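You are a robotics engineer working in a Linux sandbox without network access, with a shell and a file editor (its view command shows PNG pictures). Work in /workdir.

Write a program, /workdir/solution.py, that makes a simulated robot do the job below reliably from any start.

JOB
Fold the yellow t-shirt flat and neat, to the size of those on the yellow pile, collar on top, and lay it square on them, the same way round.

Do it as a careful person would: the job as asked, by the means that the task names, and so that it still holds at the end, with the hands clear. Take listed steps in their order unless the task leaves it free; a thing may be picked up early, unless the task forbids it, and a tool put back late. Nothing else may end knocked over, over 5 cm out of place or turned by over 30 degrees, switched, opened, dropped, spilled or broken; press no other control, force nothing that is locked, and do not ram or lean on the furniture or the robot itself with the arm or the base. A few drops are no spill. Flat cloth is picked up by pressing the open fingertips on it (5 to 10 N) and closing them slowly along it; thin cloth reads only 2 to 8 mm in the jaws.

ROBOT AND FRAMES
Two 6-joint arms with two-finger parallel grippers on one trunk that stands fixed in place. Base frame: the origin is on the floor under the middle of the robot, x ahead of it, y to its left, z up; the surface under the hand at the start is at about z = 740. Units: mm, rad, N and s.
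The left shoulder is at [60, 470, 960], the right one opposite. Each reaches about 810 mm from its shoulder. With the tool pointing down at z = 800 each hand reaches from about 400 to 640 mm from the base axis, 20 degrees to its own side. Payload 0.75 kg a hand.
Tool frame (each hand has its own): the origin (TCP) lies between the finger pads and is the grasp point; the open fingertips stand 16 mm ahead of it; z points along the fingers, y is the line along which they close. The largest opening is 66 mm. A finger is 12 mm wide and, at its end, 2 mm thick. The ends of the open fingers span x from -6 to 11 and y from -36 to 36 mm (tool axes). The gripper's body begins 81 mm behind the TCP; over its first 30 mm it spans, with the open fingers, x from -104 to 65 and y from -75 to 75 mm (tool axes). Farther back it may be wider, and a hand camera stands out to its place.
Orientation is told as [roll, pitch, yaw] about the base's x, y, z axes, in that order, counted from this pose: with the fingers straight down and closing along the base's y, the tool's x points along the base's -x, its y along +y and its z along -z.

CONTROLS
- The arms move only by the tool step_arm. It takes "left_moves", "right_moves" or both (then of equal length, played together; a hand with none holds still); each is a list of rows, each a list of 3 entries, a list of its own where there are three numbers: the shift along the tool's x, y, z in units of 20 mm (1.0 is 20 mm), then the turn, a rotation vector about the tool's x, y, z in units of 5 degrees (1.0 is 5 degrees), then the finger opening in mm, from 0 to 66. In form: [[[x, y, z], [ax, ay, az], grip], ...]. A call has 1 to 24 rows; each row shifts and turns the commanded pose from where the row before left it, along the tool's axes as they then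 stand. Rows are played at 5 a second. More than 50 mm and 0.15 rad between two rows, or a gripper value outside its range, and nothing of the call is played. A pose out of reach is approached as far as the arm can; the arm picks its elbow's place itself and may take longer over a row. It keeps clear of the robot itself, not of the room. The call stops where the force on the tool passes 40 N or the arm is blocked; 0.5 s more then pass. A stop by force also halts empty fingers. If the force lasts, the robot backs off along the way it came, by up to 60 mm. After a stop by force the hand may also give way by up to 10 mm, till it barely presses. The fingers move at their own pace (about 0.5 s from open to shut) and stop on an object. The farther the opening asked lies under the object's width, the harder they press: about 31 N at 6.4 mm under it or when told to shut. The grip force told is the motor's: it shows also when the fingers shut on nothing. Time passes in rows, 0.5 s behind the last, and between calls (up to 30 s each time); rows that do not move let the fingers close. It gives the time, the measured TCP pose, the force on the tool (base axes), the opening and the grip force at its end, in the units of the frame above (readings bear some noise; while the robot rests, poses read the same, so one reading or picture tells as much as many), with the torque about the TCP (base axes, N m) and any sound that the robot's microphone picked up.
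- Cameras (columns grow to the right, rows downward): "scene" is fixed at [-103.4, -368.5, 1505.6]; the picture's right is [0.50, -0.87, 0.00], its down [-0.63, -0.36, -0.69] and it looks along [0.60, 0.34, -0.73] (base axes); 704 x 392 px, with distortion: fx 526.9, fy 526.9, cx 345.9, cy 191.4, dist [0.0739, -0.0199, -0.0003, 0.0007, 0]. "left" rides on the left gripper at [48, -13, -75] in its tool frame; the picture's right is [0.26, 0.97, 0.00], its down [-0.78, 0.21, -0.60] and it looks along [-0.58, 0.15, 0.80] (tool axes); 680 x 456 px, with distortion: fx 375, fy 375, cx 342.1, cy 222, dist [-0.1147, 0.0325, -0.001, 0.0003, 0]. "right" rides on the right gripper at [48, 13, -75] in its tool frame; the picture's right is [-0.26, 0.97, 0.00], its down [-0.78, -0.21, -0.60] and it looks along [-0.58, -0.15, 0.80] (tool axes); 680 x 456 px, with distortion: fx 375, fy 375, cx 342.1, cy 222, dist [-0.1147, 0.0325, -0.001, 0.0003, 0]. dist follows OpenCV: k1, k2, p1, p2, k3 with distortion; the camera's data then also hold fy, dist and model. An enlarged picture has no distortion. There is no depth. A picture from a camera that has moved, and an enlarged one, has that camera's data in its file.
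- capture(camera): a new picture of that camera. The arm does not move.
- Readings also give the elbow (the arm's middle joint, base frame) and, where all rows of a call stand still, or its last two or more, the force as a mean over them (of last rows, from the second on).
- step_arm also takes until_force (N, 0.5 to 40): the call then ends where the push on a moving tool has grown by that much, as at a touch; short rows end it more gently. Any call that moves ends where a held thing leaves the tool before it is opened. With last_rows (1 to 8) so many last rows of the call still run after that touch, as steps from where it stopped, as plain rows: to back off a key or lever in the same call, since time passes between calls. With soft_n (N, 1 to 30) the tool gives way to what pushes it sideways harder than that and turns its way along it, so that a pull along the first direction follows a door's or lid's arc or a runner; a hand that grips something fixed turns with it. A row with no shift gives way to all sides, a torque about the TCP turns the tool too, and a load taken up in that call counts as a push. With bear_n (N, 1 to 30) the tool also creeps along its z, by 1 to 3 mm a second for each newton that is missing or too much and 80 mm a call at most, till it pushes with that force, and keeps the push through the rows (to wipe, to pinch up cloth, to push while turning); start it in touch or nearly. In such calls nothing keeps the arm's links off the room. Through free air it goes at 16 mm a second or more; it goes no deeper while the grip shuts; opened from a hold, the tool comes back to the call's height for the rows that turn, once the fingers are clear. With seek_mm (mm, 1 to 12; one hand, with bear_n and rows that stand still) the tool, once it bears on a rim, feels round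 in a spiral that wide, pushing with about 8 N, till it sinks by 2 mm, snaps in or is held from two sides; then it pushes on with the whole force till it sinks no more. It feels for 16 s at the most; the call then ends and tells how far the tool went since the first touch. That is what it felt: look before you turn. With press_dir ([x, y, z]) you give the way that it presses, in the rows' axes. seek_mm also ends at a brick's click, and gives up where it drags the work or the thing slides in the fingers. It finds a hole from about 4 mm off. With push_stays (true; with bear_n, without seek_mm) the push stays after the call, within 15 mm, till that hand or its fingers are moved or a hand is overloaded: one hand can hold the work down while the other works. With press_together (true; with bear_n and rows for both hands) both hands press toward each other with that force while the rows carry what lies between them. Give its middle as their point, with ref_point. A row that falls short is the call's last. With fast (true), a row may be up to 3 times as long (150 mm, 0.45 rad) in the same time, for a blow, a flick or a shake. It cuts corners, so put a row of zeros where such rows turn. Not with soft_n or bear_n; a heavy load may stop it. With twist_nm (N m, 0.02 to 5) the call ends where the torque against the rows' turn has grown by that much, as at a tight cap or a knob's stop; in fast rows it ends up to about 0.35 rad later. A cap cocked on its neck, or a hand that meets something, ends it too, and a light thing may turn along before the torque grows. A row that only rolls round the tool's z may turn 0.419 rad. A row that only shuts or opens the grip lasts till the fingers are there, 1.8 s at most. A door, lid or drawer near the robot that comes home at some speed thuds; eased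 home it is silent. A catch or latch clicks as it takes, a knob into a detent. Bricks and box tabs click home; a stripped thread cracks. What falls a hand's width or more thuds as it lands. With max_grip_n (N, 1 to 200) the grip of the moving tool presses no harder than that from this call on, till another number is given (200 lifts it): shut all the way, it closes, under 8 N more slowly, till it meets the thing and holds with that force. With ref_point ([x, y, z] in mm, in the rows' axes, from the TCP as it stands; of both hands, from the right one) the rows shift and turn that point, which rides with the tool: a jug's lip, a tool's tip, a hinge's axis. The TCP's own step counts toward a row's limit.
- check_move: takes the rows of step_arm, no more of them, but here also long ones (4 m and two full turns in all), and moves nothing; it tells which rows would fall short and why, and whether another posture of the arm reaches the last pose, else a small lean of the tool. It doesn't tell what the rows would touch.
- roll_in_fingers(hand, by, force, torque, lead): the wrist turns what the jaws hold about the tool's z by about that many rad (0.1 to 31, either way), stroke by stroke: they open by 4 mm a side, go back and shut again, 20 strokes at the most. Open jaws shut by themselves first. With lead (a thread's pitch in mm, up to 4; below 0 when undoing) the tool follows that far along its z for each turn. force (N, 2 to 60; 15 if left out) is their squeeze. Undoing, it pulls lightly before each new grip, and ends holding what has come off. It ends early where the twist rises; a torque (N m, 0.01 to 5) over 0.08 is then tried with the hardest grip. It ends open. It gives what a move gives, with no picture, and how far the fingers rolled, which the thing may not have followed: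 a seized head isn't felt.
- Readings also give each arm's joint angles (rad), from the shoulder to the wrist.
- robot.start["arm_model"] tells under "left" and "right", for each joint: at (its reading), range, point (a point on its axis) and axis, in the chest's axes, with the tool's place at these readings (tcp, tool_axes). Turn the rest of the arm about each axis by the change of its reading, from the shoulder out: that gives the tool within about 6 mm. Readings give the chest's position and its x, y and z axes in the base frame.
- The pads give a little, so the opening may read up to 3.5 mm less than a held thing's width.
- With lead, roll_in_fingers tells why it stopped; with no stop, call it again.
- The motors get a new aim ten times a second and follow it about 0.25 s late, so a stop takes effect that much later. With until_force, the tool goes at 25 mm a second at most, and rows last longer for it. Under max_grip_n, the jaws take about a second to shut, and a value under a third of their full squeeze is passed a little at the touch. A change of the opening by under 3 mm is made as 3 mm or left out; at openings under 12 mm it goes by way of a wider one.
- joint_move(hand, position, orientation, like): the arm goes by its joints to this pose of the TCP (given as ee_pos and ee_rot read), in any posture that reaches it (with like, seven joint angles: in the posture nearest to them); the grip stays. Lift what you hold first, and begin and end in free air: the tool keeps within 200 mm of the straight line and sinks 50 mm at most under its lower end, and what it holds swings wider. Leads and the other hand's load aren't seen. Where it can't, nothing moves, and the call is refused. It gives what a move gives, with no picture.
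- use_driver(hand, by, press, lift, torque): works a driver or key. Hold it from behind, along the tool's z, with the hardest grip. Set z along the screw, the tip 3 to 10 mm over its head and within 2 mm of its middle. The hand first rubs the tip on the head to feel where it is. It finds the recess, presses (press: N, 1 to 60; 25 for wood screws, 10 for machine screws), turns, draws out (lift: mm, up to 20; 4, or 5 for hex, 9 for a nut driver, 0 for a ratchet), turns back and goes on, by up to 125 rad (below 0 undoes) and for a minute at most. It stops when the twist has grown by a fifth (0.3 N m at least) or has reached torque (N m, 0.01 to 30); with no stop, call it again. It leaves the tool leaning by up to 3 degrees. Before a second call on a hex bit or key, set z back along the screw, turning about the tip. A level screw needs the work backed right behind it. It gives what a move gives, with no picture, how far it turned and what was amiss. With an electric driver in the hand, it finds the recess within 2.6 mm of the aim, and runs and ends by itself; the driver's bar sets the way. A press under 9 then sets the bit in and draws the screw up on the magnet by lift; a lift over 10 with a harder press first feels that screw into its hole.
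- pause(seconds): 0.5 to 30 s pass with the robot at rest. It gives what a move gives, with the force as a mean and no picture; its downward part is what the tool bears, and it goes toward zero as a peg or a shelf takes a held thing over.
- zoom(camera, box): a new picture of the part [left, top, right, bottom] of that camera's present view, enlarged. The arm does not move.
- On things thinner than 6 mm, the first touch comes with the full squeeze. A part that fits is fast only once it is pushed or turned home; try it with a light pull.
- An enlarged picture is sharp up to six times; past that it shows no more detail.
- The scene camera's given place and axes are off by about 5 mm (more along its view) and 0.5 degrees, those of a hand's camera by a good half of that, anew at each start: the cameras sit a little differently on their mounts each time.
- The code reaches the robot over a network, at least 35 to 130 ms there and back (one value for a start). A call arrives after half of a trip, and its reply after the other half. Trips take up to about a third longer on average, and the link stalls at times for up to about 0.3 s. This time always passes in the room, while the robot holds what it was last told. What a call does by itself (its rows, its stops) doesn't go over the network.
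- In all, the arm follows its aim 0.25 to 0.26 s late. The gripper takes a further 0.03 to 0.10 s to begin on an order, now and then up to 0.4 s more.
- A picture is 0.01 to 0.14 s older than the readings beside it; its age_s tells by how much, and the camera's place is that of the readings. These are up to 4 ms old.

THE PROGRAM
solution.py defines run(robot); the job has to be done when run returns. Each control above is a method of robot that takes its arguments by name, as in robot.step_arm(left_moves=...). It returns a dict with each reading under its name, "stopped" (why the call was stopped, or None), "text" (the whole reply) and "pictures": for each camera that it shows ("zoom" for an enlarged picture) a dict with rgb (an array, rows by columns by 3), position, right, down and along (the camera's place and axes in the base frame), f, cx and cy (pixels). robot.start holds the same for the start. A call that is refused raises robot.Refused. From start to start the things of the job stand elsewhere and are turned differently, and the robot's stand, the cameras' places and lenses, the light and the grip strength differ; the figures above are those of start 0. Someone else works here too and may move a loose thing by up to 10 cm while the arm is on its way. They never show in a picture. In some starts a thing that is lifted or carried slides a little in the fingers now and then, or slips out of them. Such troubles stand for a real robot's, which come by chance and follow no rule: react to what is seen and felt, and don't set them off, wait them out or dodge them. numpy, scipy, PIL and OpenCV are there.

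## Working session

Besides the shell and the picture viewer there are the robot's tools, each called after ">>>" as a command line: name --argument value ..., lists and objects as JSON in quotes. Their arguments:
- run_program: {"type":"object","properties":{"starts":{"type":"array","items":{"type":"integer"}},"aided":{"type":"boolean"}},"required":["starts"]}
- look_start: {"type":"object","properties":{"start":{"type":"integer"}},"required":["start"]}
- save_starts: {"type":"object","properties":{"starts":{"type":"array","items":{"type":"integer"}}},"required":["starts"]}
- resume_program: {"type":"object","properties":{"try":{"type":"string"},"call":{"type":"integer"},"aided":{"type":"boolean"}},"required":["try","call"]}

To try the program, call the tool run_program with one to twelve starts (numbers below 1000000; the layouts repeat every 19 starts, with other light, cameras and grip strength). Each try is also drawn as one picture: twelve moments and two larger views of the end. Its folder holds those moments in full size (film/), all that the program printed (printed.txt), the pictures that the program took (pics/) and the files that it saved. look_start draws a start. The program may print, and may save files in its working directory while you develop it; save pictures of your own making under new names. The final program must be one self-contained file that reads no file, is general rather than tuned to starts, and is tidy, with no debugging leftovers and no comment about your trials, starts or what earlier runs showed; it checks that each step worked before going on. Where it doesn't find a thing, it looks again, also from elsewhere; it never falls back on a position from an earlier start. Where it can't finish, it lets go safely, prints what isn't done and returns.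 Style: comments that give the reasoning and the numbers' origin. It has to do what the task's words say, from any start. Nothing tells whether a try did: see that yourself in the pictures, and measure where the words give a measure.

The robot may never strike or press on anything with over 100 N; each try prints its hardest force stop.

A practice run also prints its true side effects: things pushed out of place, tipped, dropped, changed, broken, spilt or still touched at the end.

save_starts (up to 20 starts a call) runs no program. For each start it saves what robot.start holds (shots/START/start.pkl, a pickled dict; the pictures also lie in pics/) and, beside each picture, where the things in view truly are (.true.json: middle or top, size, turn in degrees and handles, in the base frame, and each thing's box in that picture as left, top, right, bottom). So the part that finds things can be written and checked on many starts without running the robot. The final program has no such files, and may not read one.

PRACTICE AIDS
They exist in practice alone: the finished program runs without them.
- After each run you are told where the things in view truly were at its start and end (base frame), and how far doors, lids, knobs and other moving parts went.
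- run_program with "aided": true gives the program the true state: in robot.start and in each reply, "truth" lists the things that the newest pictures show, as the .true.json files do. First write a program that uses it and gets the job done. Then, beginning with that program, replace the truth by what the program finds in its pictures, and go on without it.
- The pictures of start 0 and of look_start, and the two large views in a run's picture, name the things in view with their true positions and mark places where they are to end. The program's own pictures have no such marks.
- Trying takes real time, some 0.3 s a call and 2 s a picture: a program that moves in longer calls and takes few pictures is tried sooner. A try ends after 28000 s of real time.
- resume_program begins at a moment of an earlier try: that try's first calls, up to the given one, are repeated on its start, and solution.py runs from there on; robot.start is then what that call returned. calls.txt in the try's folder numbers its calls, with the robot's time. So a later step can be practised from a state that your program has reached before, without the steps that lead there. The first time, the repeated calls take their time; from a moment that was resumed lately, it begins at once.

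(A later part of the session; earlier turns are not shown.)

View /workdir/pics/m0.png

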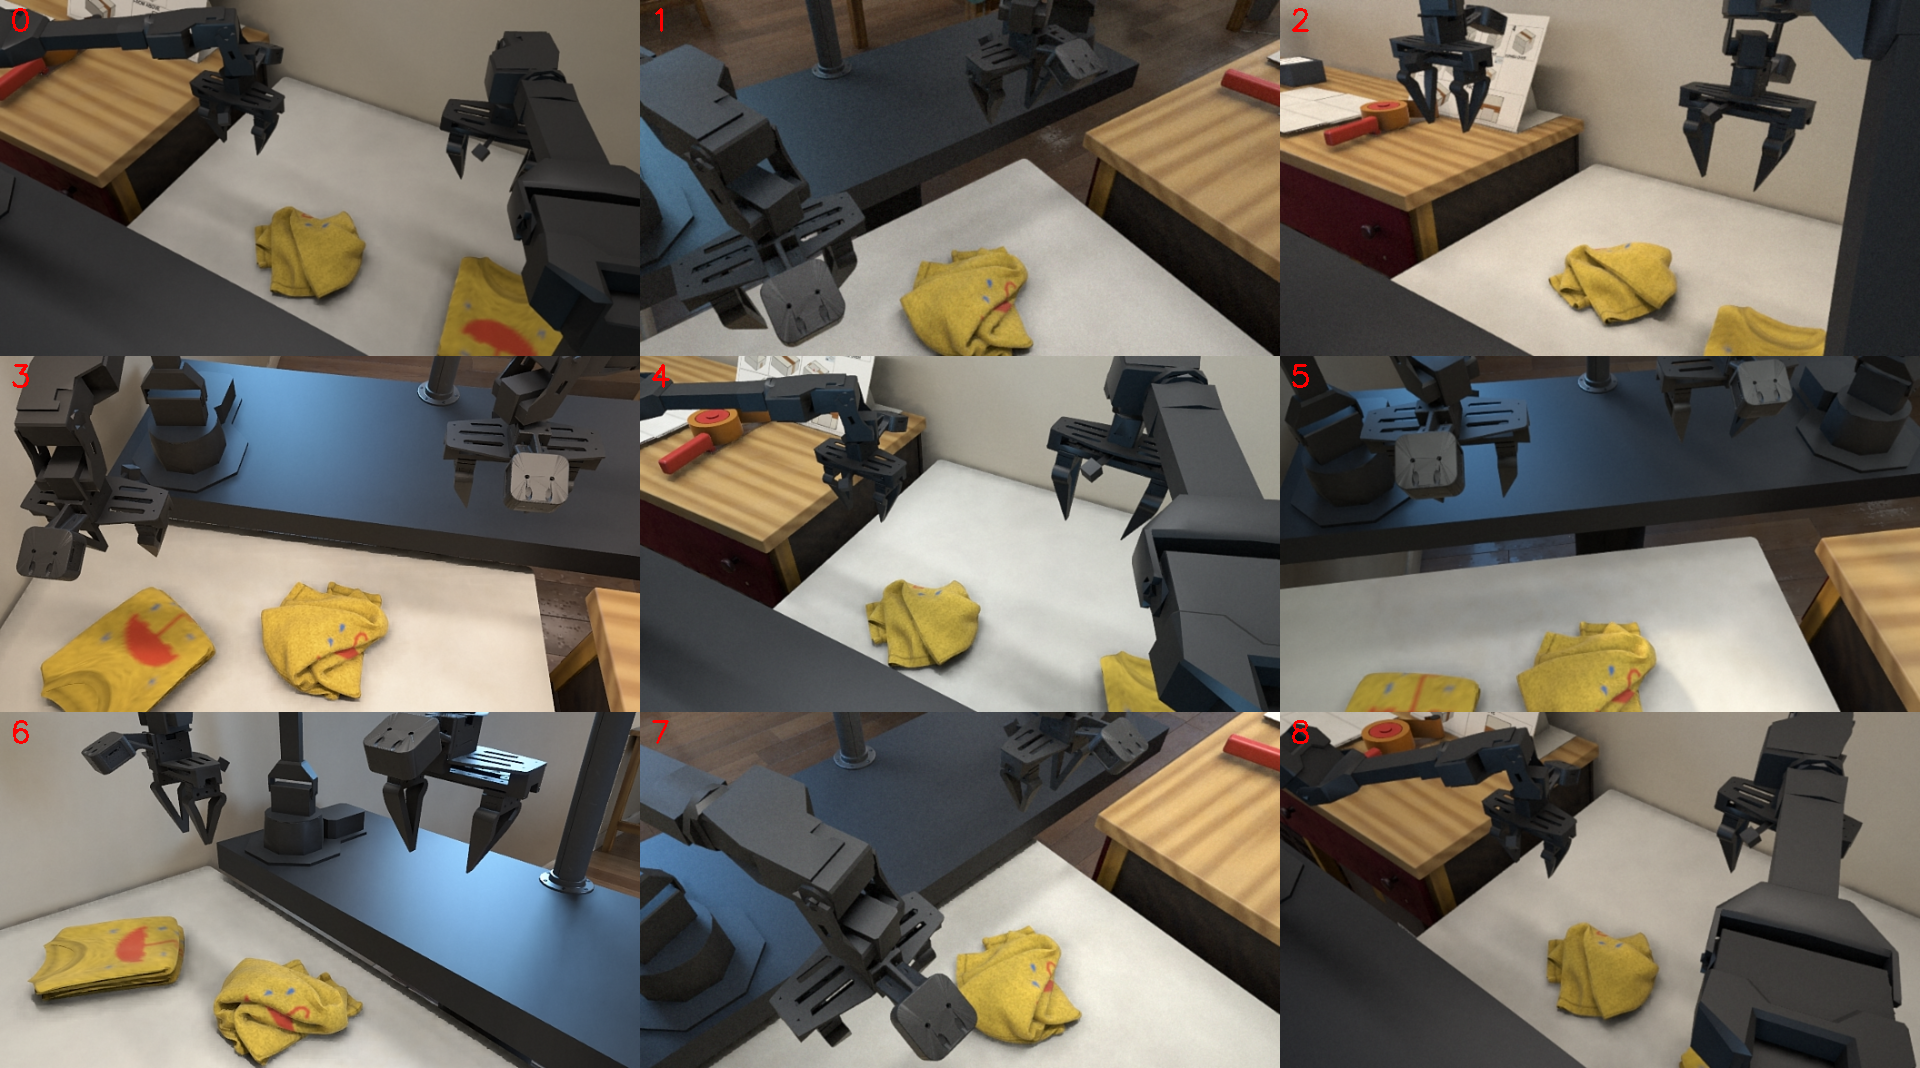

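View /workdir/pics/m1.png

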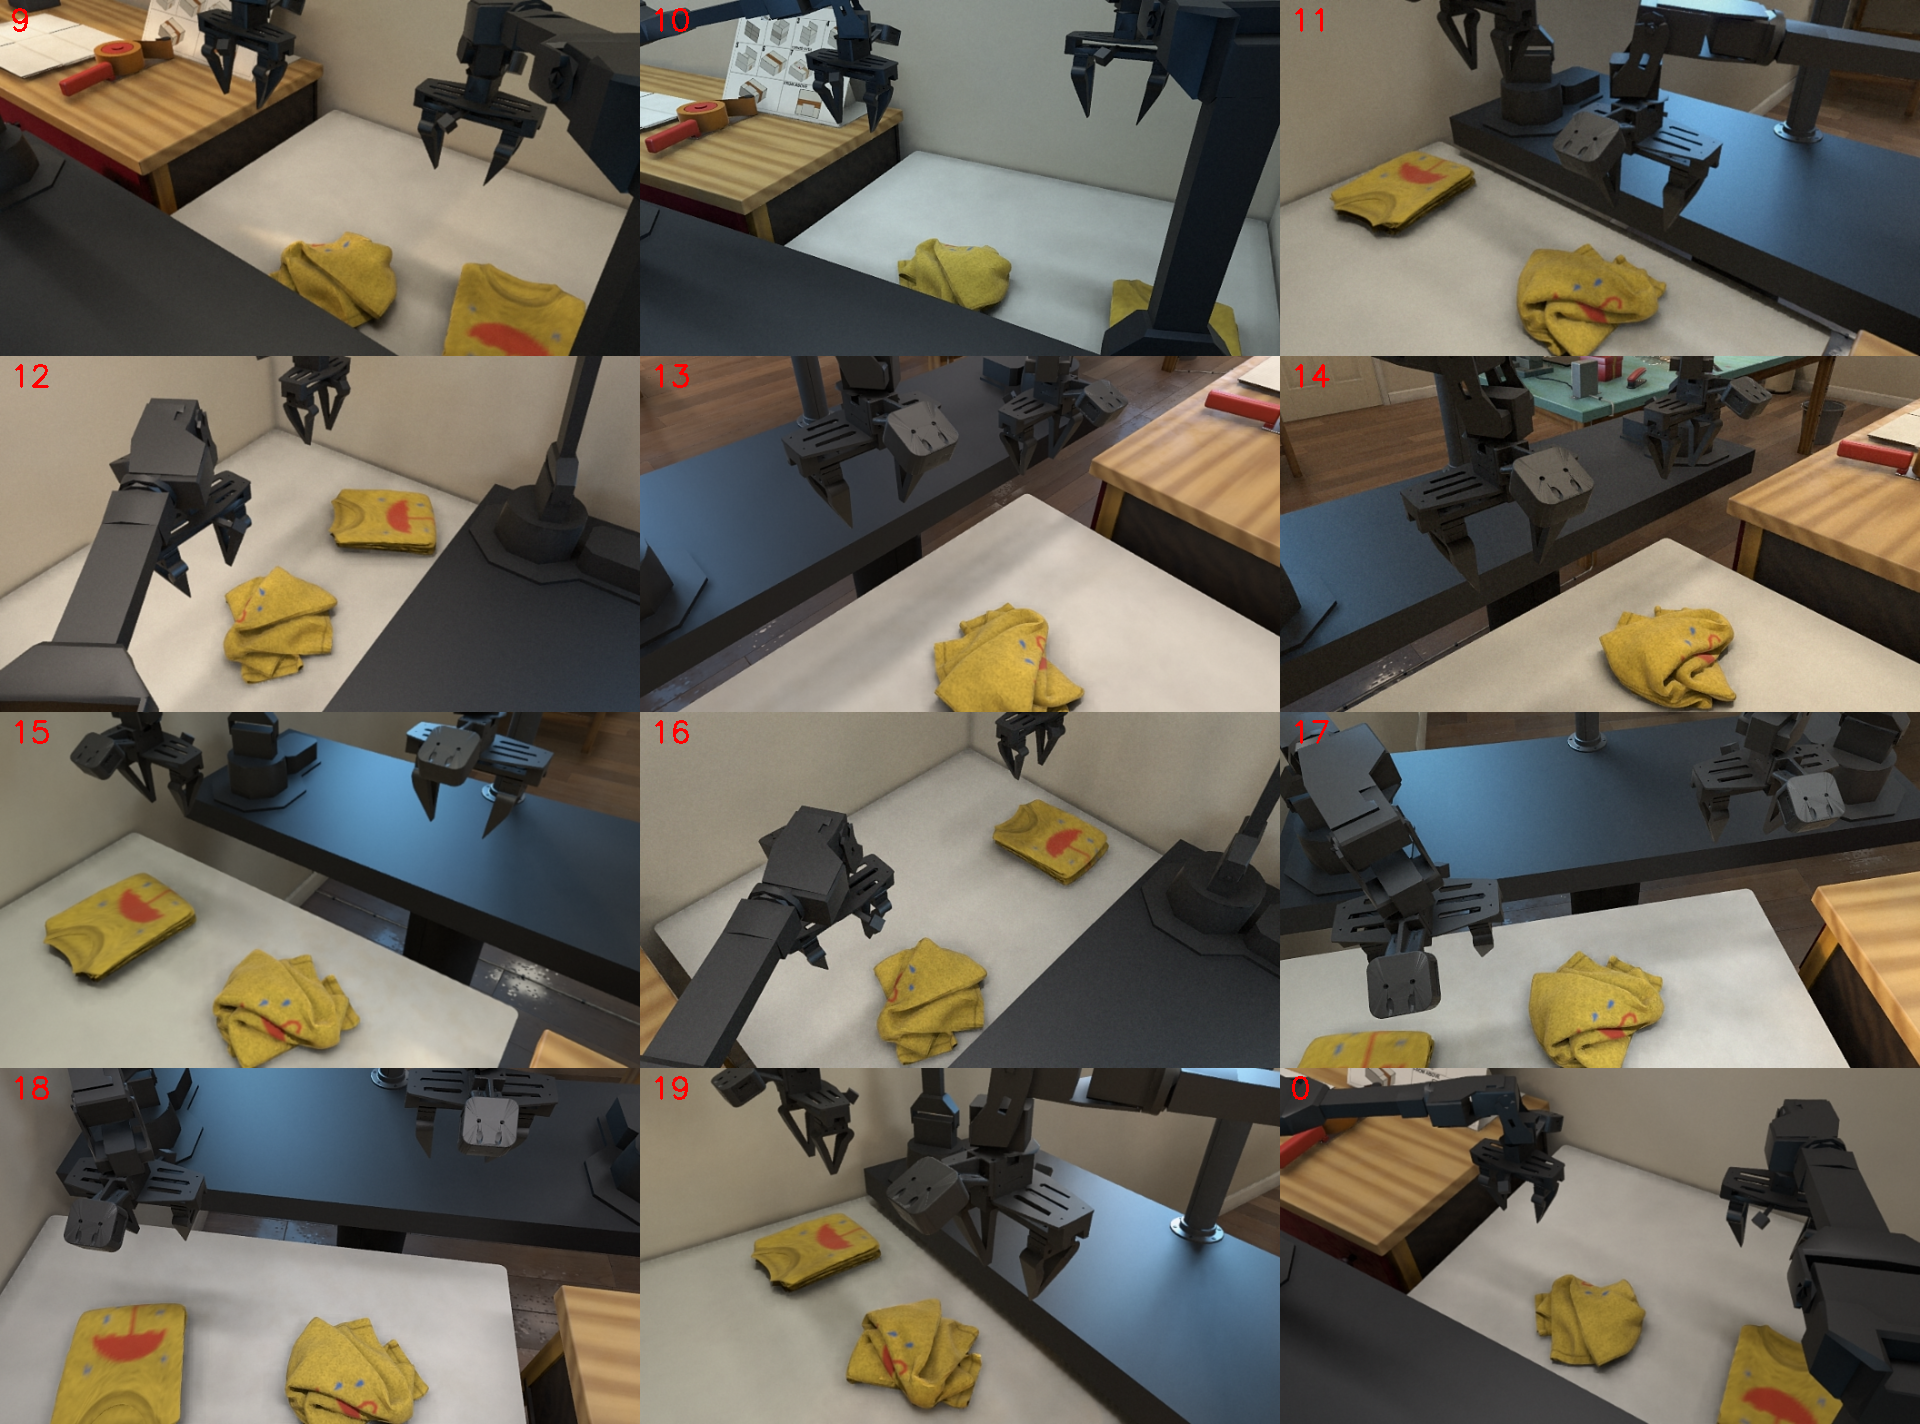

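```bash
mkdir -p /workdir/dev; cd /workdir; cat > dev/vis.py <<'E'
import numpy as np, cv2, pickle, json
def project(p, P):
    P=np.asarray(P,float)
    d=P-np.asarray(p['position'])
    z=d@np.asarray(p['along']); zz=np.maximum(z,1e-3)
    x=d@np.asarray(p['right'])/zz; y=d@np.asarray(p['down'])/zz
    k=p.get('dist'); 
    r2=x*x+y*y
    ok=(z>1)&(r2<2.2)
    if k is not None:
        k1,k2,p1,p2,k3=k
        s=1+k1*r2+k2*r2**2+k3*r2**3
        x,y=x*s+2*p1*x*y+p2*(r2+2*x*x), y*s+p1*(r2+2*y*y)+2*p2*x*y
    u=p['f']*x+p['cx']; v=p.get('fy',p['f'])*y+p['cy']
    return np.stack([np.where(ok,u,-1e4),np.where(ok,v,-1e4)],-1)
def ortho(p,z=740,x=(0,1000),y=(-900,600),s=2.5,grid=True):
    xs=np.arange(x[1],x[0],-s); ys=np.arange(y[1],y[0],-s)
    X,Y=np.meshgrid(xs,ys,indexing='ij')
    uv=project(p,np.stack([X,Y,np.full_like(X,z)],-1)).astype(np.float32)
    im=cv2.remap(p['rgb'][...,::-1].copy(),uv[...,0],uv[...,1],cv2.INTER_LINEAR)
    if grid:
        for gx in range(-1000,1100,100):
            for gy in range(-1000,1100,100):
                cv2.circle(im,(int((y[1]-gy)/s),int((x[1]-gx)/s)),2 if (gy==0 or gx==500) else 1,(255,0,0),-1)
    return im
def load(png):
    p=json.load(open(png[:-4]+'.json')); p['rgb']=cv2.imread(png)[...,::-1].copy(); return p
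def tile(ims,n):
    ims=list(ims)
    h=max(i.shape[0] for i in ims); w=max(i.shape[1] for i in ims)
    ims=[cv2.copyMakeBorder(i,0,h-i.shape[0],0,w-i.shape[1],0) for i in ims]
    while len(ims)%n: ims.append(ims[0]*0)
    return np.vstack([np.hstack(ims[i:i+n]) for i in range(0,len(ims),n)])
E
python3 -c "
import sys; sys.path.insert(0,'dev')
from vis import *
ims=[]
for i in range(20):
    d=pickle.load(open(f'shots/{i}/start.pkl','rb'))
    p=d['pictures']['scene']; print(i,p['position'],p['f'],d['left_ee_pos'],d['right_ee_pos'],d['pictures']['left']['f'])
    im=ortho(p,s=3.2)
    for c in('left','right'):
        o=ortho(d['pictures'][c],s=3.2)
        m=(im.max(2)<80)&(o.max(2)>80); im[m]=o[m]
    ims.append(cv2.putText(im,str(i),(10,30),0,1,(0,0,255),2))
cv2.imwrite('pics/o.png',tile(ims,4))
"
```

```text
0 [-103.4 -368.5 1505.6] 526.9 [350.9, 27.5, 964.4] [427.7, -349.7, 1003.9] 375.0
1 [ 771.8 -328.9 1403.5] 526.9 [347.8, 54.8, 1017.1] [459.8, -302.9, 992.9] 375.0
2 [-150.2 -452.8 1252. ] 526.9 [278.8, 75.2, 1060.9] [416.3, -284.4, 1015.9] 375.0
3 [ 710.3 -121.1 1486.2] 526.9 [286.7, 30.9, 1045.0] [393.9, -412.2, 988.3] 375.0
4 [-137.1 -415.4 1443. ] 526.9 [350.5, 33.0, 964.6] [339.0, -341.9, 1091.3] 375.0
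5 [ 758.  -141.7 1442.3] 526.9 [277.5, 78.6, 1059.0] [352.7, -223.8, 1067.8] 375.0
6 [ 671.9  292.6 1247.1] 526.9 [285.1, 44.6, 1053.9] [383.2, -301.0, 1005.7] 375.0
7 [ 595.9 -409.7 1479.1] 526.9 [287.4, 22.4, 1038.5] [390.5, -335.0, 1034.1] 375.0
8 [ -38.3 -449.2 1490. ] 526.9 [351.8, -14.4, 963.6] [431.4, -345.1, 1067.4] 375.0
9 [-160.9 -422.5 1366.5] 526.9 [285.5, 41.7, 1046.0] [375.0, -263.3, 999.2] 375.0
10 [-311.1 -449.1 1327.8] 526.9 [286.3, 35.6, 1049.9] [375.4, -355.2, 1094.8] 375.0
11 [ 714.4  220.1 1265.7] 526.9 [351.5, -1.8, 963.9] [322.3, -265.3, 1060.7] 375.0
12 [   3.3  283.3 1421.1] 526.9 [350.9, 23.1, 996.7] [419.0, -304.2, 1021.5] 375.0
13 [ 705.5 -434.8 1368. ] 526.9 [341.6, 86.4, 965.2] [351.8, -225.0, 1045.7] 375.0
14 [ 756.2 -461.1 1279.2] 526.9 [340.4, 91.4, 996.7] [417.4, -270.8, 1017.0] 375.0
15 [ 799.6  169.  1373.6] 526.9 [284.5, 45.8, 1053.3] [384.4, -373.5, 992.6] 375.0
16 [  -8.5  226.1 1512.3] 526.9 [342.2, 84.6, 996.7] [423.3, -392.5, 999.1] 375.0
17 [ 748.  -162.  1443.7] 526.9 [338.4, 101.0, 1032.3] [430.8, -263.7, 990.2] 375.0
18 [ 741.1  -39.3 1477.2] 526.9 [279.7, 70.8, 1072.5] [389.3, -296.1, 987.3] 375.0
19 [ 603.1  364.4 1318. ] 526.9 [342.4, 85.1, 1034.6] [382.0, -279.8, 1035.7] 375.0
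```

View /workdir/pics/o.png

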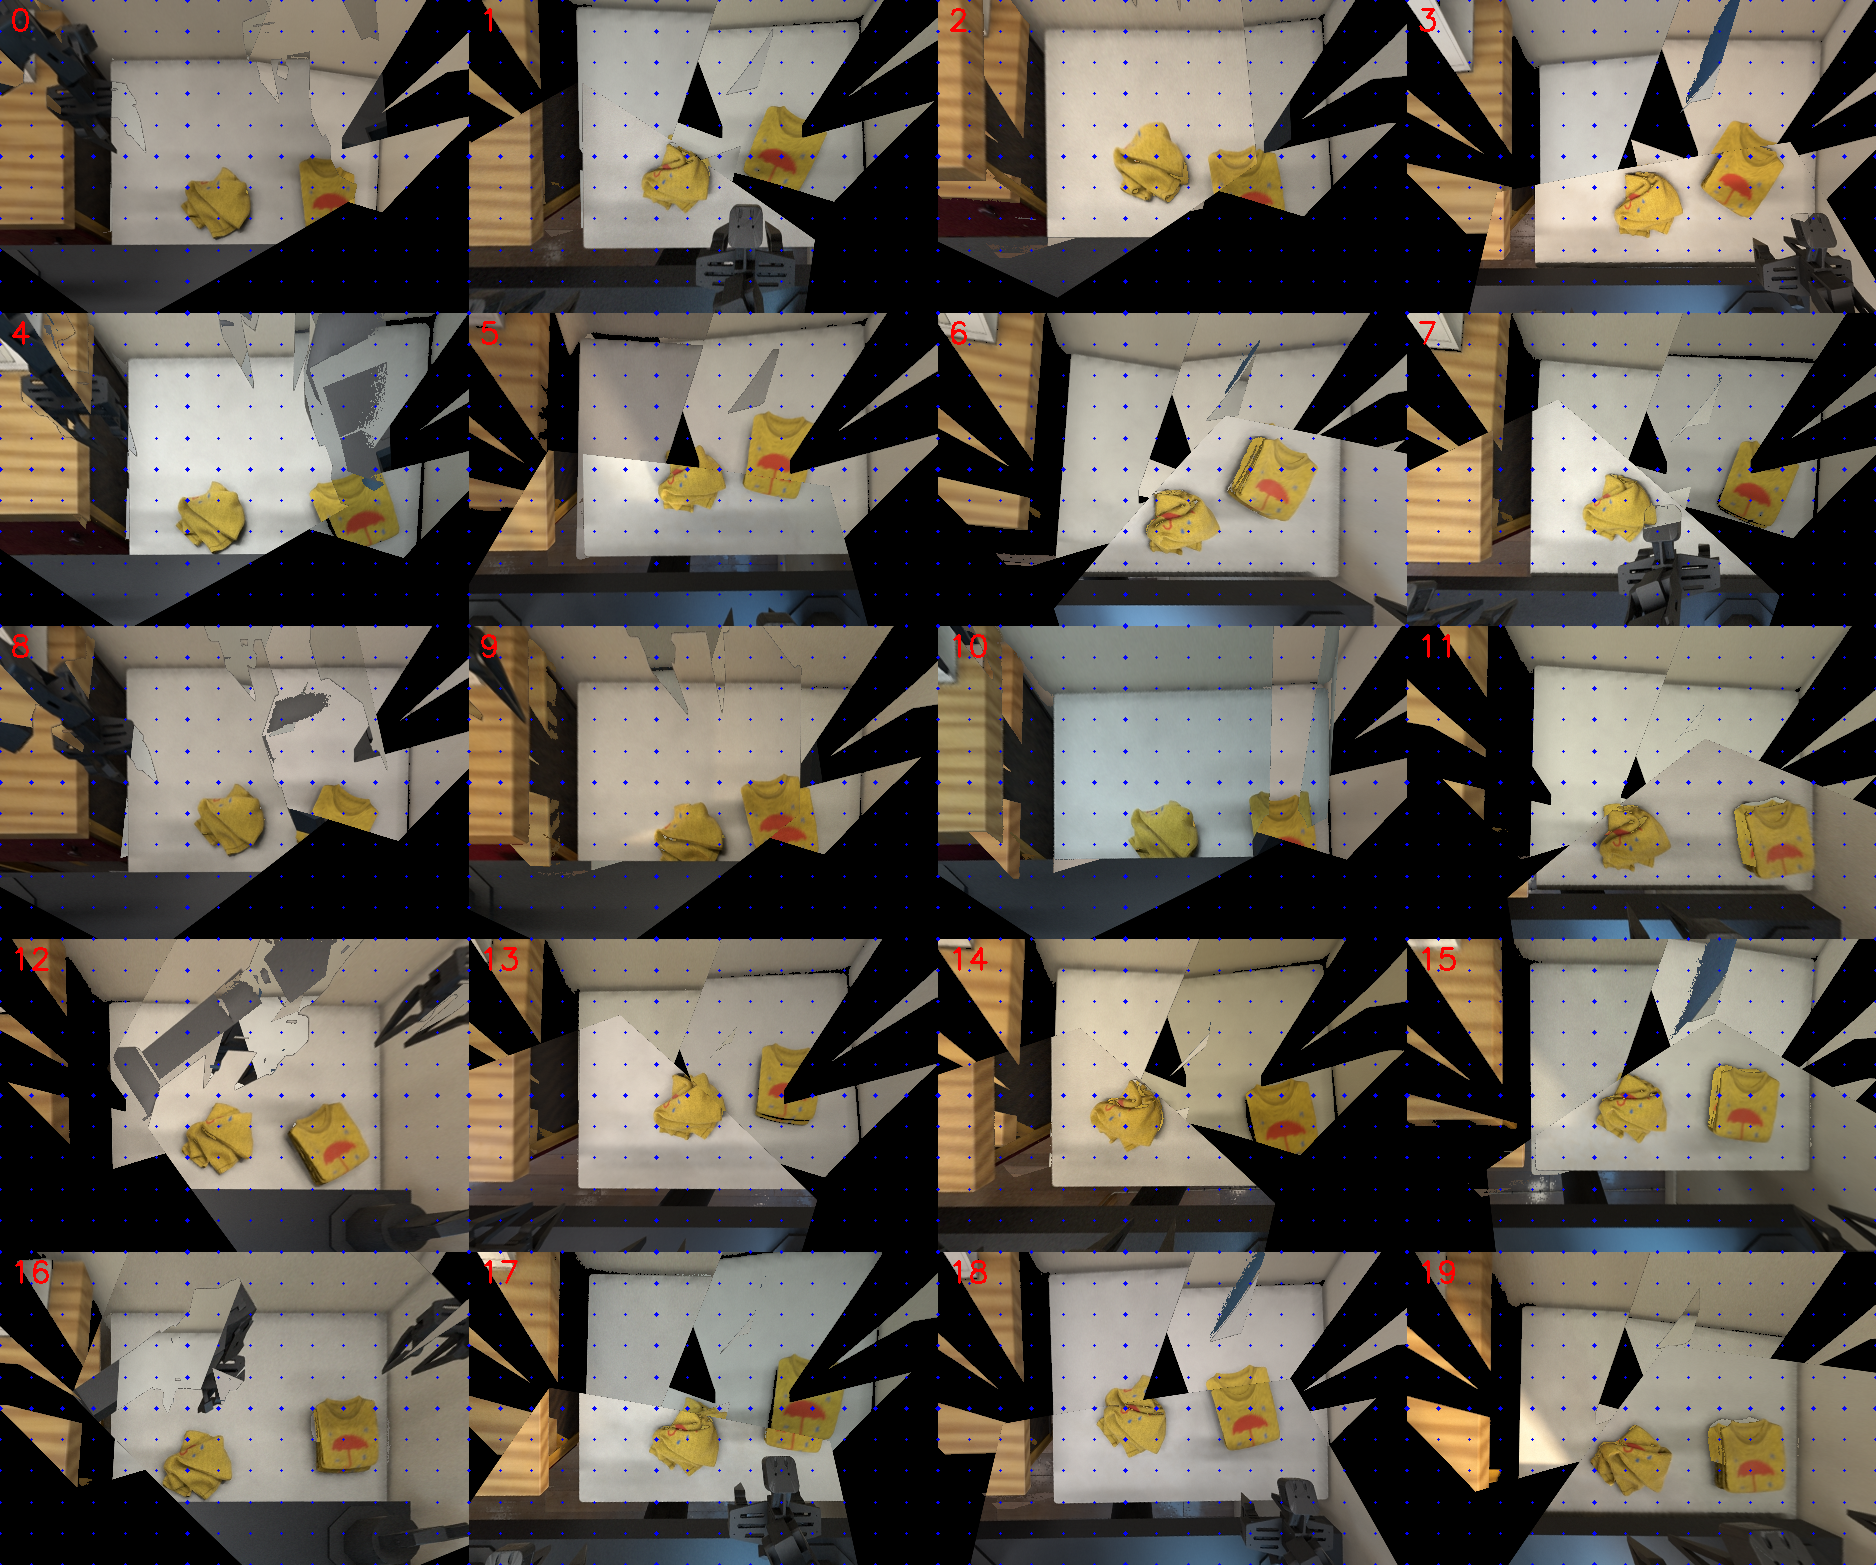

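```bash
cd /workdir; which gcc g++ cc clang rustc go; python3 -V; python3 -c "help('modules')" 2>/dev/null | tr -s ' \n' ' ' | fold -w 200 | tail -25
cat > dev/lib0.py <<'E'
import numpy as np, cv2, time, pickle
from scipy.spatial.transform import Rotation as Rot
DOWN=np.diag([-1.,1.,-1.])
def rpy(r): return Rot.from_euler('xyz',r).as_matrix()@DOWN
def deg(r,p,y): return rpy(np.radians([r,p,y]))
class Arms:
    def __init__(s,robot):
        s.robot=robot; s.last=robot.start; s.cmd={}; s.grip={}
        for h in('left','right'):
            s.sync(h); w=s.last[h+'_gripper_width']; s.grip[h]=66 if w>60 else (0 if w<20 else w)
    def pos(s,h): return np.array(s.last[h+'_ee_pos'])
    def rot(s,h): return rpy(s.last[h+'_ee_rot'])
    def sync(s,h): s.cmd[h]=(s.pos(h),s.rot(h))
    def show(s,tag=''):
        r=s.last
        print(tag,'t',r['t'],'stop',r['stopped'])
        for h in('left','right'):
            print('   ',h,'cmd',s.cmd[h][0].round(1),'err',(s.pos(h)-s.cmd[h][0]).round(1),'rerr',np.degrees(Rot.from_matrix(s.rot(h)@s.cmd[h][1].T).as_rotvec()).round(1),'F',r[h+'_force'],'w',r[h+'_gripper_width'],r[h+'_finger_force'])
    def go(s,left=None,right=None,step=40,n=None,hold=0,**kw):
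        goals={h:g for h,g in(('left',left),('right',right)) if g is not None}
        need=1
        for h,(p,R,g) in list(goals.items()):
            p=s.cmd[h][0] if p is None else np.array(p,float); R=s.cmd[h][1] if R is None else R; g=s.grip[h] if g is None else g
            goals[h]=(p,R,g)
            need=max(need,np.linalg.norm(p-s.cmd[h][0])/step,Rot.from_matrix(s.cmd[h][1].T@R).magnitude()/0.14)
        n=max(int(np.ceil(need)),n or 1)
        rows={}
        for h,(p,R,g) in goals.items():
            p0,R0=s.cmd[h]; rv=Rot.from_matrix(R0.T@R).as_rotvec()/n; rows[h]=[]
            for i in range(n):
                Ri=R0@Rot.from_rotvec(rv*i).as_matrix()
                rows[h].append([(Ri.T@(p-p0)/n/20).tolist(),(np.degrees(rv)/5).tolist(),float(s.grip[h]+(g-s.grip[h])*(i+1)/n)])
            rows[h]+=[[[0,0,0],[0,0,0],float(g)]]*hold
            s.cmd[h]=(p,R); s.grip[h]=g
        for i in range(0,n+hold,24):
            t=time.time()
            s.last=s.robot.step_arm(**{h+'_moves':r[i:i+24] for h,r in rows.items()},**kw)
            print('call real',round(time.time()-t,1),'pics',list(s.last['pictures']))
            if s.last['stopped']: break
        return s.last
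E
cat dev/lib0.py > solution.py; cat >> solution.py <<'E'
def run(robot):
    A=Arms(robot); print(dir(robot)); print(robot.start.get('truth'))
    A.go(left=([350,250,1150],deg(0,30,-30),66),right=([350,-200,1150],deg(0,30,30),66)); A.show('look'); print(A.last['text'])
    for c in('scene','left','right'):
        t=time.time(); r=robot.capture(camera=c); print('cap',time.time()-t, r.keys())
    print(r['text'],r.get('truth'))
    for i in range(3):
        A.go(left=(None,None,None),right=(None,None,None)); A.show('zero')
    A.go(left=(None,None,0),right=(None,None,0),hold=2); A.show('closed')
    for c in('left','right'): robot.capture(camera=c)
    A.go(right=([350,-180,950],deg(0,30,30),66)); A.show('near')
    robot.capture(camera='right')
    r=robot.zoom(camera='scene',box=[260,210,420,340]); print({k:(v if k!='rgb' else v.shape) for k,v in r['pictures']['zoom'].items()})
    r=robot.zoom(camera='right',box=[0,0,680,456]); print({k:(v if k!='rgb' else v.shape) for k,v in r['pictures']['zoom'].items()})
    r=robot.zoom(camera='right',box=[200,50,540,390]); print({k:(v if k!='rgb' else v.shape) for k,v in r['pictures']['zoom'].items()})
E
```

```text
Python 3.13.15
 Please wait a moment while I gather a list of all available modules... OpenGL _stat fcntl readline PIL _statistics filecmp reprlib __future__ _string fileinput resource __hello__ _strptime fnmatch rl
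completer __phello__ _struct fractions robot_link _abc _suggestions fsspec runpy _aix_support _symtable ftplib sched _android_support _sysconfig functools scipy _apple_support _sysconfigdata__linux_x8
6_64-linux-gnu gc secrets _ast _testbuffer genericpath select _asyncio _testcapi getopt selectors _bisect _testclinic getpass shelve _blake2 _testclinic_limited gettext shlex _bz2 _testexternalinspect
ion glfw shutil _codecs _testimportmultiple glob signal _codecs_cn _testinternalcapi graphlib site _codecs_hk _testlimitedcapi grp smtplib _codecs_iso2022 _testmultiphase gzip socket _codecs_jp _tests
inglephase hashlib socketserver _codecs_kr _thread heapq sqlite3 _codecs_tw _threading_local hmac sre_compile _collections _tokenize html sre_constants _collections_abc _tracemalloc http sre_parse _co
lorize _typing idlelib ssl _compat_pickle _uuid imaplib stat _compression _warnings importlib statistics _contextvars _weakref importlib_resources string _csv _weakrefset inspect stringprep _ctypes _x
xtestfuzz io struct _ctypes_test _zoneinfo ipaddress subprocess _curses abc itertools symtable _curses_panel absl json sys _datetime antigravity keyword sysconfig _dbm argparse linecache syslog _decim
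al array locale tabnanny _elementtree ast logging tarfile _functools asyncio lzma tempfile _gdbm atexit mailbox termios _hashlib base64 marshal test _heapq bdb math textwrap _imp binascii mimetypes th
is _interpchannels bisect mmap threading _interpqueues builtins modulefinder time _interpreters bz2 mujoco timeit _io cProfile multiprocessing tkinter _ios_support calendar netrc token _json cmath ntp
ath tokenize _locale cmd nturl2path tomllib _lsprof code numbers trace _lzma codecs numpy traceback _markupbase codeop opcode tracemalloc _md5 collections operator tty _multibytecodec colorsys optpars
e turtle _multiprocessing compileall os turtledemo _opcode concurrent pathlib types _opcode_metadata configparser pdb typing _operator contextlib pickle typing_extensions _osx_support contextvars pick
letools unicodedata _pickle copy pkgutil unittest _posixshmem copyreg platform urllib _posixsubprocess csv plistlib uuid _py_abc ctypes poplib venv _pydatetime curses posix warnings _pydecimal cv2 pos
ixpath wave _pyio dataclasses pprint weakref _pylong datetime profile webbrowser _pyrepl dbm pstats wsgiref _queue decimal pty xml _random difflib pwd xmlrpc _sha1 dis py_compile xxlimited _sha2 docte
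st pyclbr xxlimited_35 _sha3 email pydoc xxsubtype _signal encodings pydoc_data zipapp _sitebuiltins ensurepip pyexpat zipfile _socket enum queue zipimport _sqlite3 errno quopri zipp _sre etils random
 zlib _ssl faulthandler re zoneinfo Enter any module name to get more help. Or, type "modules spam" to search for modules whose name or summary contain the string "spam". which: no gcc in (/usr/local/sbin:/usr/local/bin:/usr/sbin:/usr/bin:/sbin:/bin)
which: no g++ in (/usr/local/sbin:/usr/local/bin:/usr/sbin:/usr/bin:/sbin:/bin)
which: no cc in (/usr/local/sbin:/usr/local/bin:/usr/sbin:/usr/bin:/sbin:/bin)
which: no clang in (/usr/local/sbin:/usr/local/bin:/usr/sbin:/usr/bin:/sbin:/bin)
which: no rustc in (/usr/local/sbin:/usr/local/bin:/usr/sbin:/usr/bin:/sbin:/bin)
which: no go in (/usr/local/sbin:/usr/local/bin:/usr/sbin:/usr/bin:/sbin:/bin)
```

>>> run_program --starts '[0]' --aided true

```text
start 0: the program ran to its end; ended at 9 s after 15 calls; force stops 0; side effects: none; picture: runs/003_start0/film.png
truly, at the start (base frame, mm): yellow t-shirt middle [341.0, -113.0, 762.0], its own corners (two of the hem, then the upper outer ends) [[285.0, -116.0, 743.0], [347.0, -109.0, 742.0], [348.0, -183.0, 741.0], [342.0, 10.0, 742.0]], the middle of its top edge [396.0, -97.0, 742.0], 22% lying open; folded yellow t-shirt middle [367.0, -454.0, 771.0], turned -87.0 degrees
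truly, at the end (base frame, mm): yellow t-shirt middle [341.0, -113.0, 762.0], its own corners (two of the hem, then the upper outer ends) [[285.0, -116.0, 743.0], [347.0, -109.0, 742.0], [348.0, -183.0, 741.0], [342.0, 10.0, 742.0]], the middle of its top edge [396.0, -97.0, 742.0], 22% lying open; folded yellow t-shirt middle [367.0, -454.0, 771.0], turned -87.0 degrees; folded yellow t-shirt middle [368.0, -461.0, 750.0], turned -90.0 degrees
742.0], [348.0, -183.0, 741.0], [342.0, 10.0, 742.0]], 'lies_open': 0.22, 'neck': [396.0, -97.0, 742.0]}, {'name': 'folded yellow t-shirt', 'centre': [367.0, -454.0, 771.0], 'size': [189.0, 229.0, 21.0], 'yaw': -87.0, 'tilt': 0, 'foot_top_z': [761.0, 782.0]}, {'name': 'folded yellow t-shirt', 'centre': [368.0, -461.0, 750.0], 'size': [189.0, 229.0, 21.0], 'yaw': -90.0, 'tilt': 0, 'foot_top_z': [738.0, 762.0]}]
call real 0.5 pics []
zero t 2.9 stop None
    left cmd [ 350.  250. 1150.] err [  1.2 -64.  -60.7] rerr [-1.8 -8.   8.5] F [3.1, -3.6, -1.2] w 65.9 0.0
    right cmd [ 350. -200. 1150.] err [ 21.2 -45.9 -43.3] rerr [ 2.  -9.2 -8.7] F [-8.0, -5.4, -5.6] w 65.9 0.0
call real 0.6 pics []
zero t 3.7 stop None
    left cmd [ 350.  250. 1150.] err [  1.2 -64.  -60.5] rerr [-1.8 -8.1  8.5] F [3.1, -3.2, -1.4] w 65.9 0.0
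    right cmd [ 350. -200. 1150.] err [ 21.2 -45.9 -43.2] rerr [ 2.  -9.2 -8.7] F [-7.5, -5.0, -5.0] w 65.9 0.0
call real 0.5 pics []
zero t 4.5 stop None
    left cmd [ 350.  250. 1150.] err [  0.9 -63.9 -60.4] rerr [-1.8 -8.1  8.5] F [3.5, -2.7, -0.3] w 65.9 0.0
    right cmd [ 350. -200. 1150.] err [ 21.2 -45.8 -43.2] rerr [ 2.  -9.2 -8.7] F [-6.3, -4.9, -4.6] w 65.9 0.0
call real 1.1 pics []
closed t 6.1 stop None
    left cmd [ 350.  250. 1150.] err [  0.6 -63.  -58.6] rerr [-1.8 -8.   8.5] F [2.1, -1.1, -1.0] w 0.0 24.3
    right cmd [ 350. -200. 1150.] err [ 20.7 -45.2 -42.9] rerr [ 2.  -8.8 -8.7] F [-1.0, -1.7, -0.4] w 0.0 22.3
call real 1.5 pics []
near t 8.1 stop None
    left cmd [ 350.  250. 1150.] err [  0.6 -63.  -58.3] rerr [-1.8 -8.   8.5] F [5.4, -3.7, 1.6] w 0.0 24.3
    right cmd [ 350. -180.  950.] err [ 56.8 -38.7 -35.4] rerr [ 2.6 -9.3 -8.6] F [1.7, 0.0, 2.6] w 65.9 0.1
{'position': array([-103.4, -368.5, 1505.6]), 'right': array([ 0.4961, -0.8683,  0.    ]), 'down': array([-0.6298, -0.3598, -0.6883]), 'along': array([ 0.5977,  0.3415, -0.7254]), 'f': 1591.8, 'cx': 369.7, 'cy': -56.2, 'age_s': 0.115, 'rgb': (390, 704, 3)}
{'position': array([ 383.5, -210.8,  999.8]), 'right': array([-0.1269,  0.985 , -0.1175]), 'down': array([0.9431, 0.1565, 0.2933]), 'along': array([ 0.3073, -0.0735, -0.9488]), 'f': 337.4, 'cx': 342.5, 'cy': 220.6, 'age_s': 0.113, 'rgb': (455, 680, 3)}
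{'position': array([ 383.5, -210.8,  999.6]), 'right': array([-0.1272,  0.9849, -0.1177]), 'down': array([0.9431, 0.1568, 0.2929]), 'along': array([ 0.307 , -0.0737, -0.9489]), 'f': 476.2, 'cx': 301.2, 'cy': 230.0, 'age_s': 0.113, 'rgb': (455, 680, 3)}
```

```bash
cd /workdir; ls runs runs/*/ runs/*/pics
```

```text
runs:
002_start1
003_start0

runs/002_start1/:
pics

runs/002_start1/pics:
000_left.json
000_left.png
000_right.json
000_right.png
000_scene.json
000_scene.png

runs/003_start0/:
calls.txt
film
film.png
pics
printed.txt
solution.py

runs/003_start0/pics:
000_left.json
000_left.png
000_right.json
000_right.png
000_scene.json
000_scene.png
002_scene.json
002_scene.png
003_left.json
003_left.png
004_right.json
004_right.png
009_left.json
009_left.png
010_right.json
010_right.png
013_right.json
013_right.png
014_zoom.json
014_zoom.png
015_zoom.json
015_zoom.png
016_zoom.json
016_zoom.png
```

```bash
cd /workdir; head -c 5000 runs/003_start0/printed.txt | cut -c1-400; cat runs/003_start0/calls.txt | cut -c1-200; python3 -c "
import sys; sys.path.insert(0,'dev')
from vis import *
import glob
cv2.imwrite('pics/a.png',tile([cv2.imread(f) for f in sorted(glob.glob('runs/003_start0/pics/*.png'))[3:]],3))"
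```

```text
['Refused', '__class__', '__delattr__', '__dict__', '__dir__', '__doc__', '__eq__', '__firstlineno__', '__format__', '__ge__', '__getattr__', '__getattribute__', '__getstate__', '__gt__', '__hash__', '__init__', '__init_subclass__', '__le__', '__lt__', '__module__', '__ne__', '__new__', '__reduce__', '__reduce_ex__', '__repr__', '__setattr__', '__sizeof__', '__static_attributes__', '__str__', '__s
[{'name': 'yellow t-shirt', 'centre': [341.0, -113.0, 762.0], 'corners': [[451.0, -123.0, 750.0], [332.0, 15.0, 745.0], [232.0, -88.0, 755.0], [309.0, -203.0, 757.0]], 'top_z': 805.0, 'own_corners': [[285.0, -116.0, 743.0], [347.0, -109.0, 742.0], [348.0, -183.0, 741.0], [342.0, 10.0, 742.0]], 'lies_open': 0.22, 'neck': [396.0, -97.0, 742.0]}, {'name': 'folded yellow t-shirt', 'centre': [367.0, -4
call real 1.6 pics []
look t 1.8 stop None
    left cmd [ 350.  250. 1150.] err [  1.4 -64.1 -61. ] rerr [-1.8 -8.   8.5] F [3.5, -2.3, -1.0] w 65.9 0.1
    right cmd [ 350. -200. 1150.] err [ 21.3 -45.9 -43.7] rerr [ 2.  -9.2 -8.7] F [-8.2, -6.5, -6.1] w 65.9 0.0
t: 1.8
left_ee_pos: [351.4, 185.9, 1089.0]
left_ee_rot: [0.035, 0.384, -0.36]
left_force: [3.5, -2.3, -1.0]
left_torque: [-0.16, -0.11, 0.02]
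left_gripper_width: 65.9
left_finger_force: 0.1
left_joint angles: [0.723, 0.464, 0.0, 0.864, 0.124, 2.183, 0.41]
left_elbow: [200.9, 346.0, 1201.9]
left hand out of reach, approached as far as the arm can: row 6 (row 6: joint 5 at its end (1 is at the shoulder); short by 11.0 mm and 0.035 rad)
right_ee_pos: [371.3, -245.9, 1106.3]
right_ee_rot: [-0.04, 0.363, 0.354]
right_force: [-8.2, -6.5, -6.1]
right_torque: [0.01, -0.18, -0.08]
right_gripper_width: 65.9
right_finger_force: 0.0
right_joint angles: [0.599, 0.368, 0.0, 0.951, 0.058, 2.183, 0.262]
right_elbow: [194.8, -378.0, 1218.0]
right hand out of reach, approached as far as the arm can: row 6 (row 6: joint 5 at its end (1 is at the shoulder); short by 11.0 mm and 0.035 rad)
left joints allow a turn about the tool's z of: [3.316, -2.618]
right joints allow a turn about the tool's z of: [2.793, -3.316]
chest position: [0.0, 0.0, 960.1]
chest axes: [[1.0, 0.0, 0.0], [0.0, 1.0, 0.0], [0.0, 0.0, 1.0]]
cap 1.4937689304351807 dict_keys(['stopped', 'text', 'taken', 'truth', 'pictures'])
cap 1.6782143115997314 dict_keys(['stopped', 'text', 'taken', 'truth', 'pictures'])
cap 1.0974235534667969 dict_keys(['stopped', 'text', 'taken', 'truth', 'pictures'])
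taken [{'name': 'yellow t-shirt', 'centre': [341.0, -113.0, 762.0], 'corners': [[451.0, -123.0, 750.0], [332.0, 15.0, 745.0], [232.0, -88.0, 755.0], [309.0, -203.0, 757.0]], 'top_z': 805.0, 'own_corners': [[285.0, -116.0, 743.0], [347.0, -109.0, 742.0], [348.0, -183.0, 741.0], [342.0, 10.0, 742.0]], 'lies_open': 0.22, 'neck': [396.0, -97.0, 742.0]}, {'name': 'folded yellow t-shirt', 'centre': [367
call real 0.5 pics []
zero t 2.9 stop None
    left cmd [ 350.  250. 1150.] err [  1.2 -64.  -60.7] rerr [-1.8 -8.   8.5] F [3.1, -3.6, -1.2] w 65.9 0.0
    right cmd [ 350. -200. 1150.] err [ 21.2 -45.9 -43.3] rerr [ 2.  -9.2 -8.7] F [-8.0, -5.4, -5.6] w 65.9 0.0
call real 0.6 pics []
zero t 3.7 stop None
    left cmd [ 350.  250. 1150.] err [  1.2 -64.  -60.5] rerr [-1.8 -8.1  8.5] F [3.1, -3.2, -1.4] w 65.9 0.0
    right cmd [ 350. -200. 1150.] err [ 21.2 -45.9 -43.2] rerr [ 2.  -9.2 -8.7] F [-7.5, -5.0, -5.0] w 65.9 0.0
call real 0.5 pics []
zero t 4.5 stop None
    left cmd [ 350.  250. 1150.] err [  0.9 -63.9 -60.4] rerr [-1.8 -8.1  8.5] F [3.5, -2.7, -0.3] w 65.9 0.0
    right cmd [ 350. -200. 1150.] err [ 21.2 -45.8 -43.2] rerr [ 2.  -9.2 -8.7] F [-6.3, -4.9, -4.6] w 65.9 0.0
call real 1.1 pics []
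closed t 6.1 stop None
    left cmd [ 350.  250. 1150.] err [  0.6 -63.  -58.6] rerr [-1.8 -8.   8.5] F [2.1, -1.1, -1.0] w 0.0 24.3
    right cmd [ 350. -200. 1150.] err [ 20.7 -45.2 -42.9] rerr [ 2.  -8.8 -8.7] F [-1.0, -1.7, -0.4] w 0.0 22.3
call real 1.5 pics []
near t 8.1 stop None
    left cmd [ 350.  250. 1150.] err [  0.6 -63.  -58.3] rerr [-1.8 -8.   8.5] F [5.4, -3.7, 1.6] w 0.0 24.3
    right cmd [ 350. -180.  950.] err [ 56.8 -38.7 -35.4] rerr [ 2.6 -9.3 -8.6] F [1.7, 0.0, 2.6] w 65.9 0.1
{'position': array([-103.4, -368.5, 1505.6]), 'right': array([ 0.4961, -0.8683,  0.    ]), 'down': array([-0.6298, -0.3598, -0.6883]), 'along': array([ 0.5977,  0.3415, -0.7254]), 'f': 1591.8, 'cx': 369.7, 'cy': -56.2, 'age_s': 0.115, 'rgb': (390, 704, 3)}
{'position': array([ 383.5, -210.8,  999.8]), 'right': array([-0.1269,  0.985 , -0.1175]), 'down': array([0.9431, 0.1565, 0.2933]), 'along': array([ 0.3073, -0.0735, -0.9488]), 
1 1.8 s step_arm
2 1.9 s capture
3 2.0 s capture
4 2.1 s capture
5 2.9 s step_arm
6 3.7 s step_arm
7 4.5 s step_arm
8 6.1 s step_arm
9 6.2 s capture
10 6.3 s capture
11 8.1 s step_arm
12 8.2 s capture
13 8.4 s zoom
14 8.5 s zoom
15 8.6 s zoom
```

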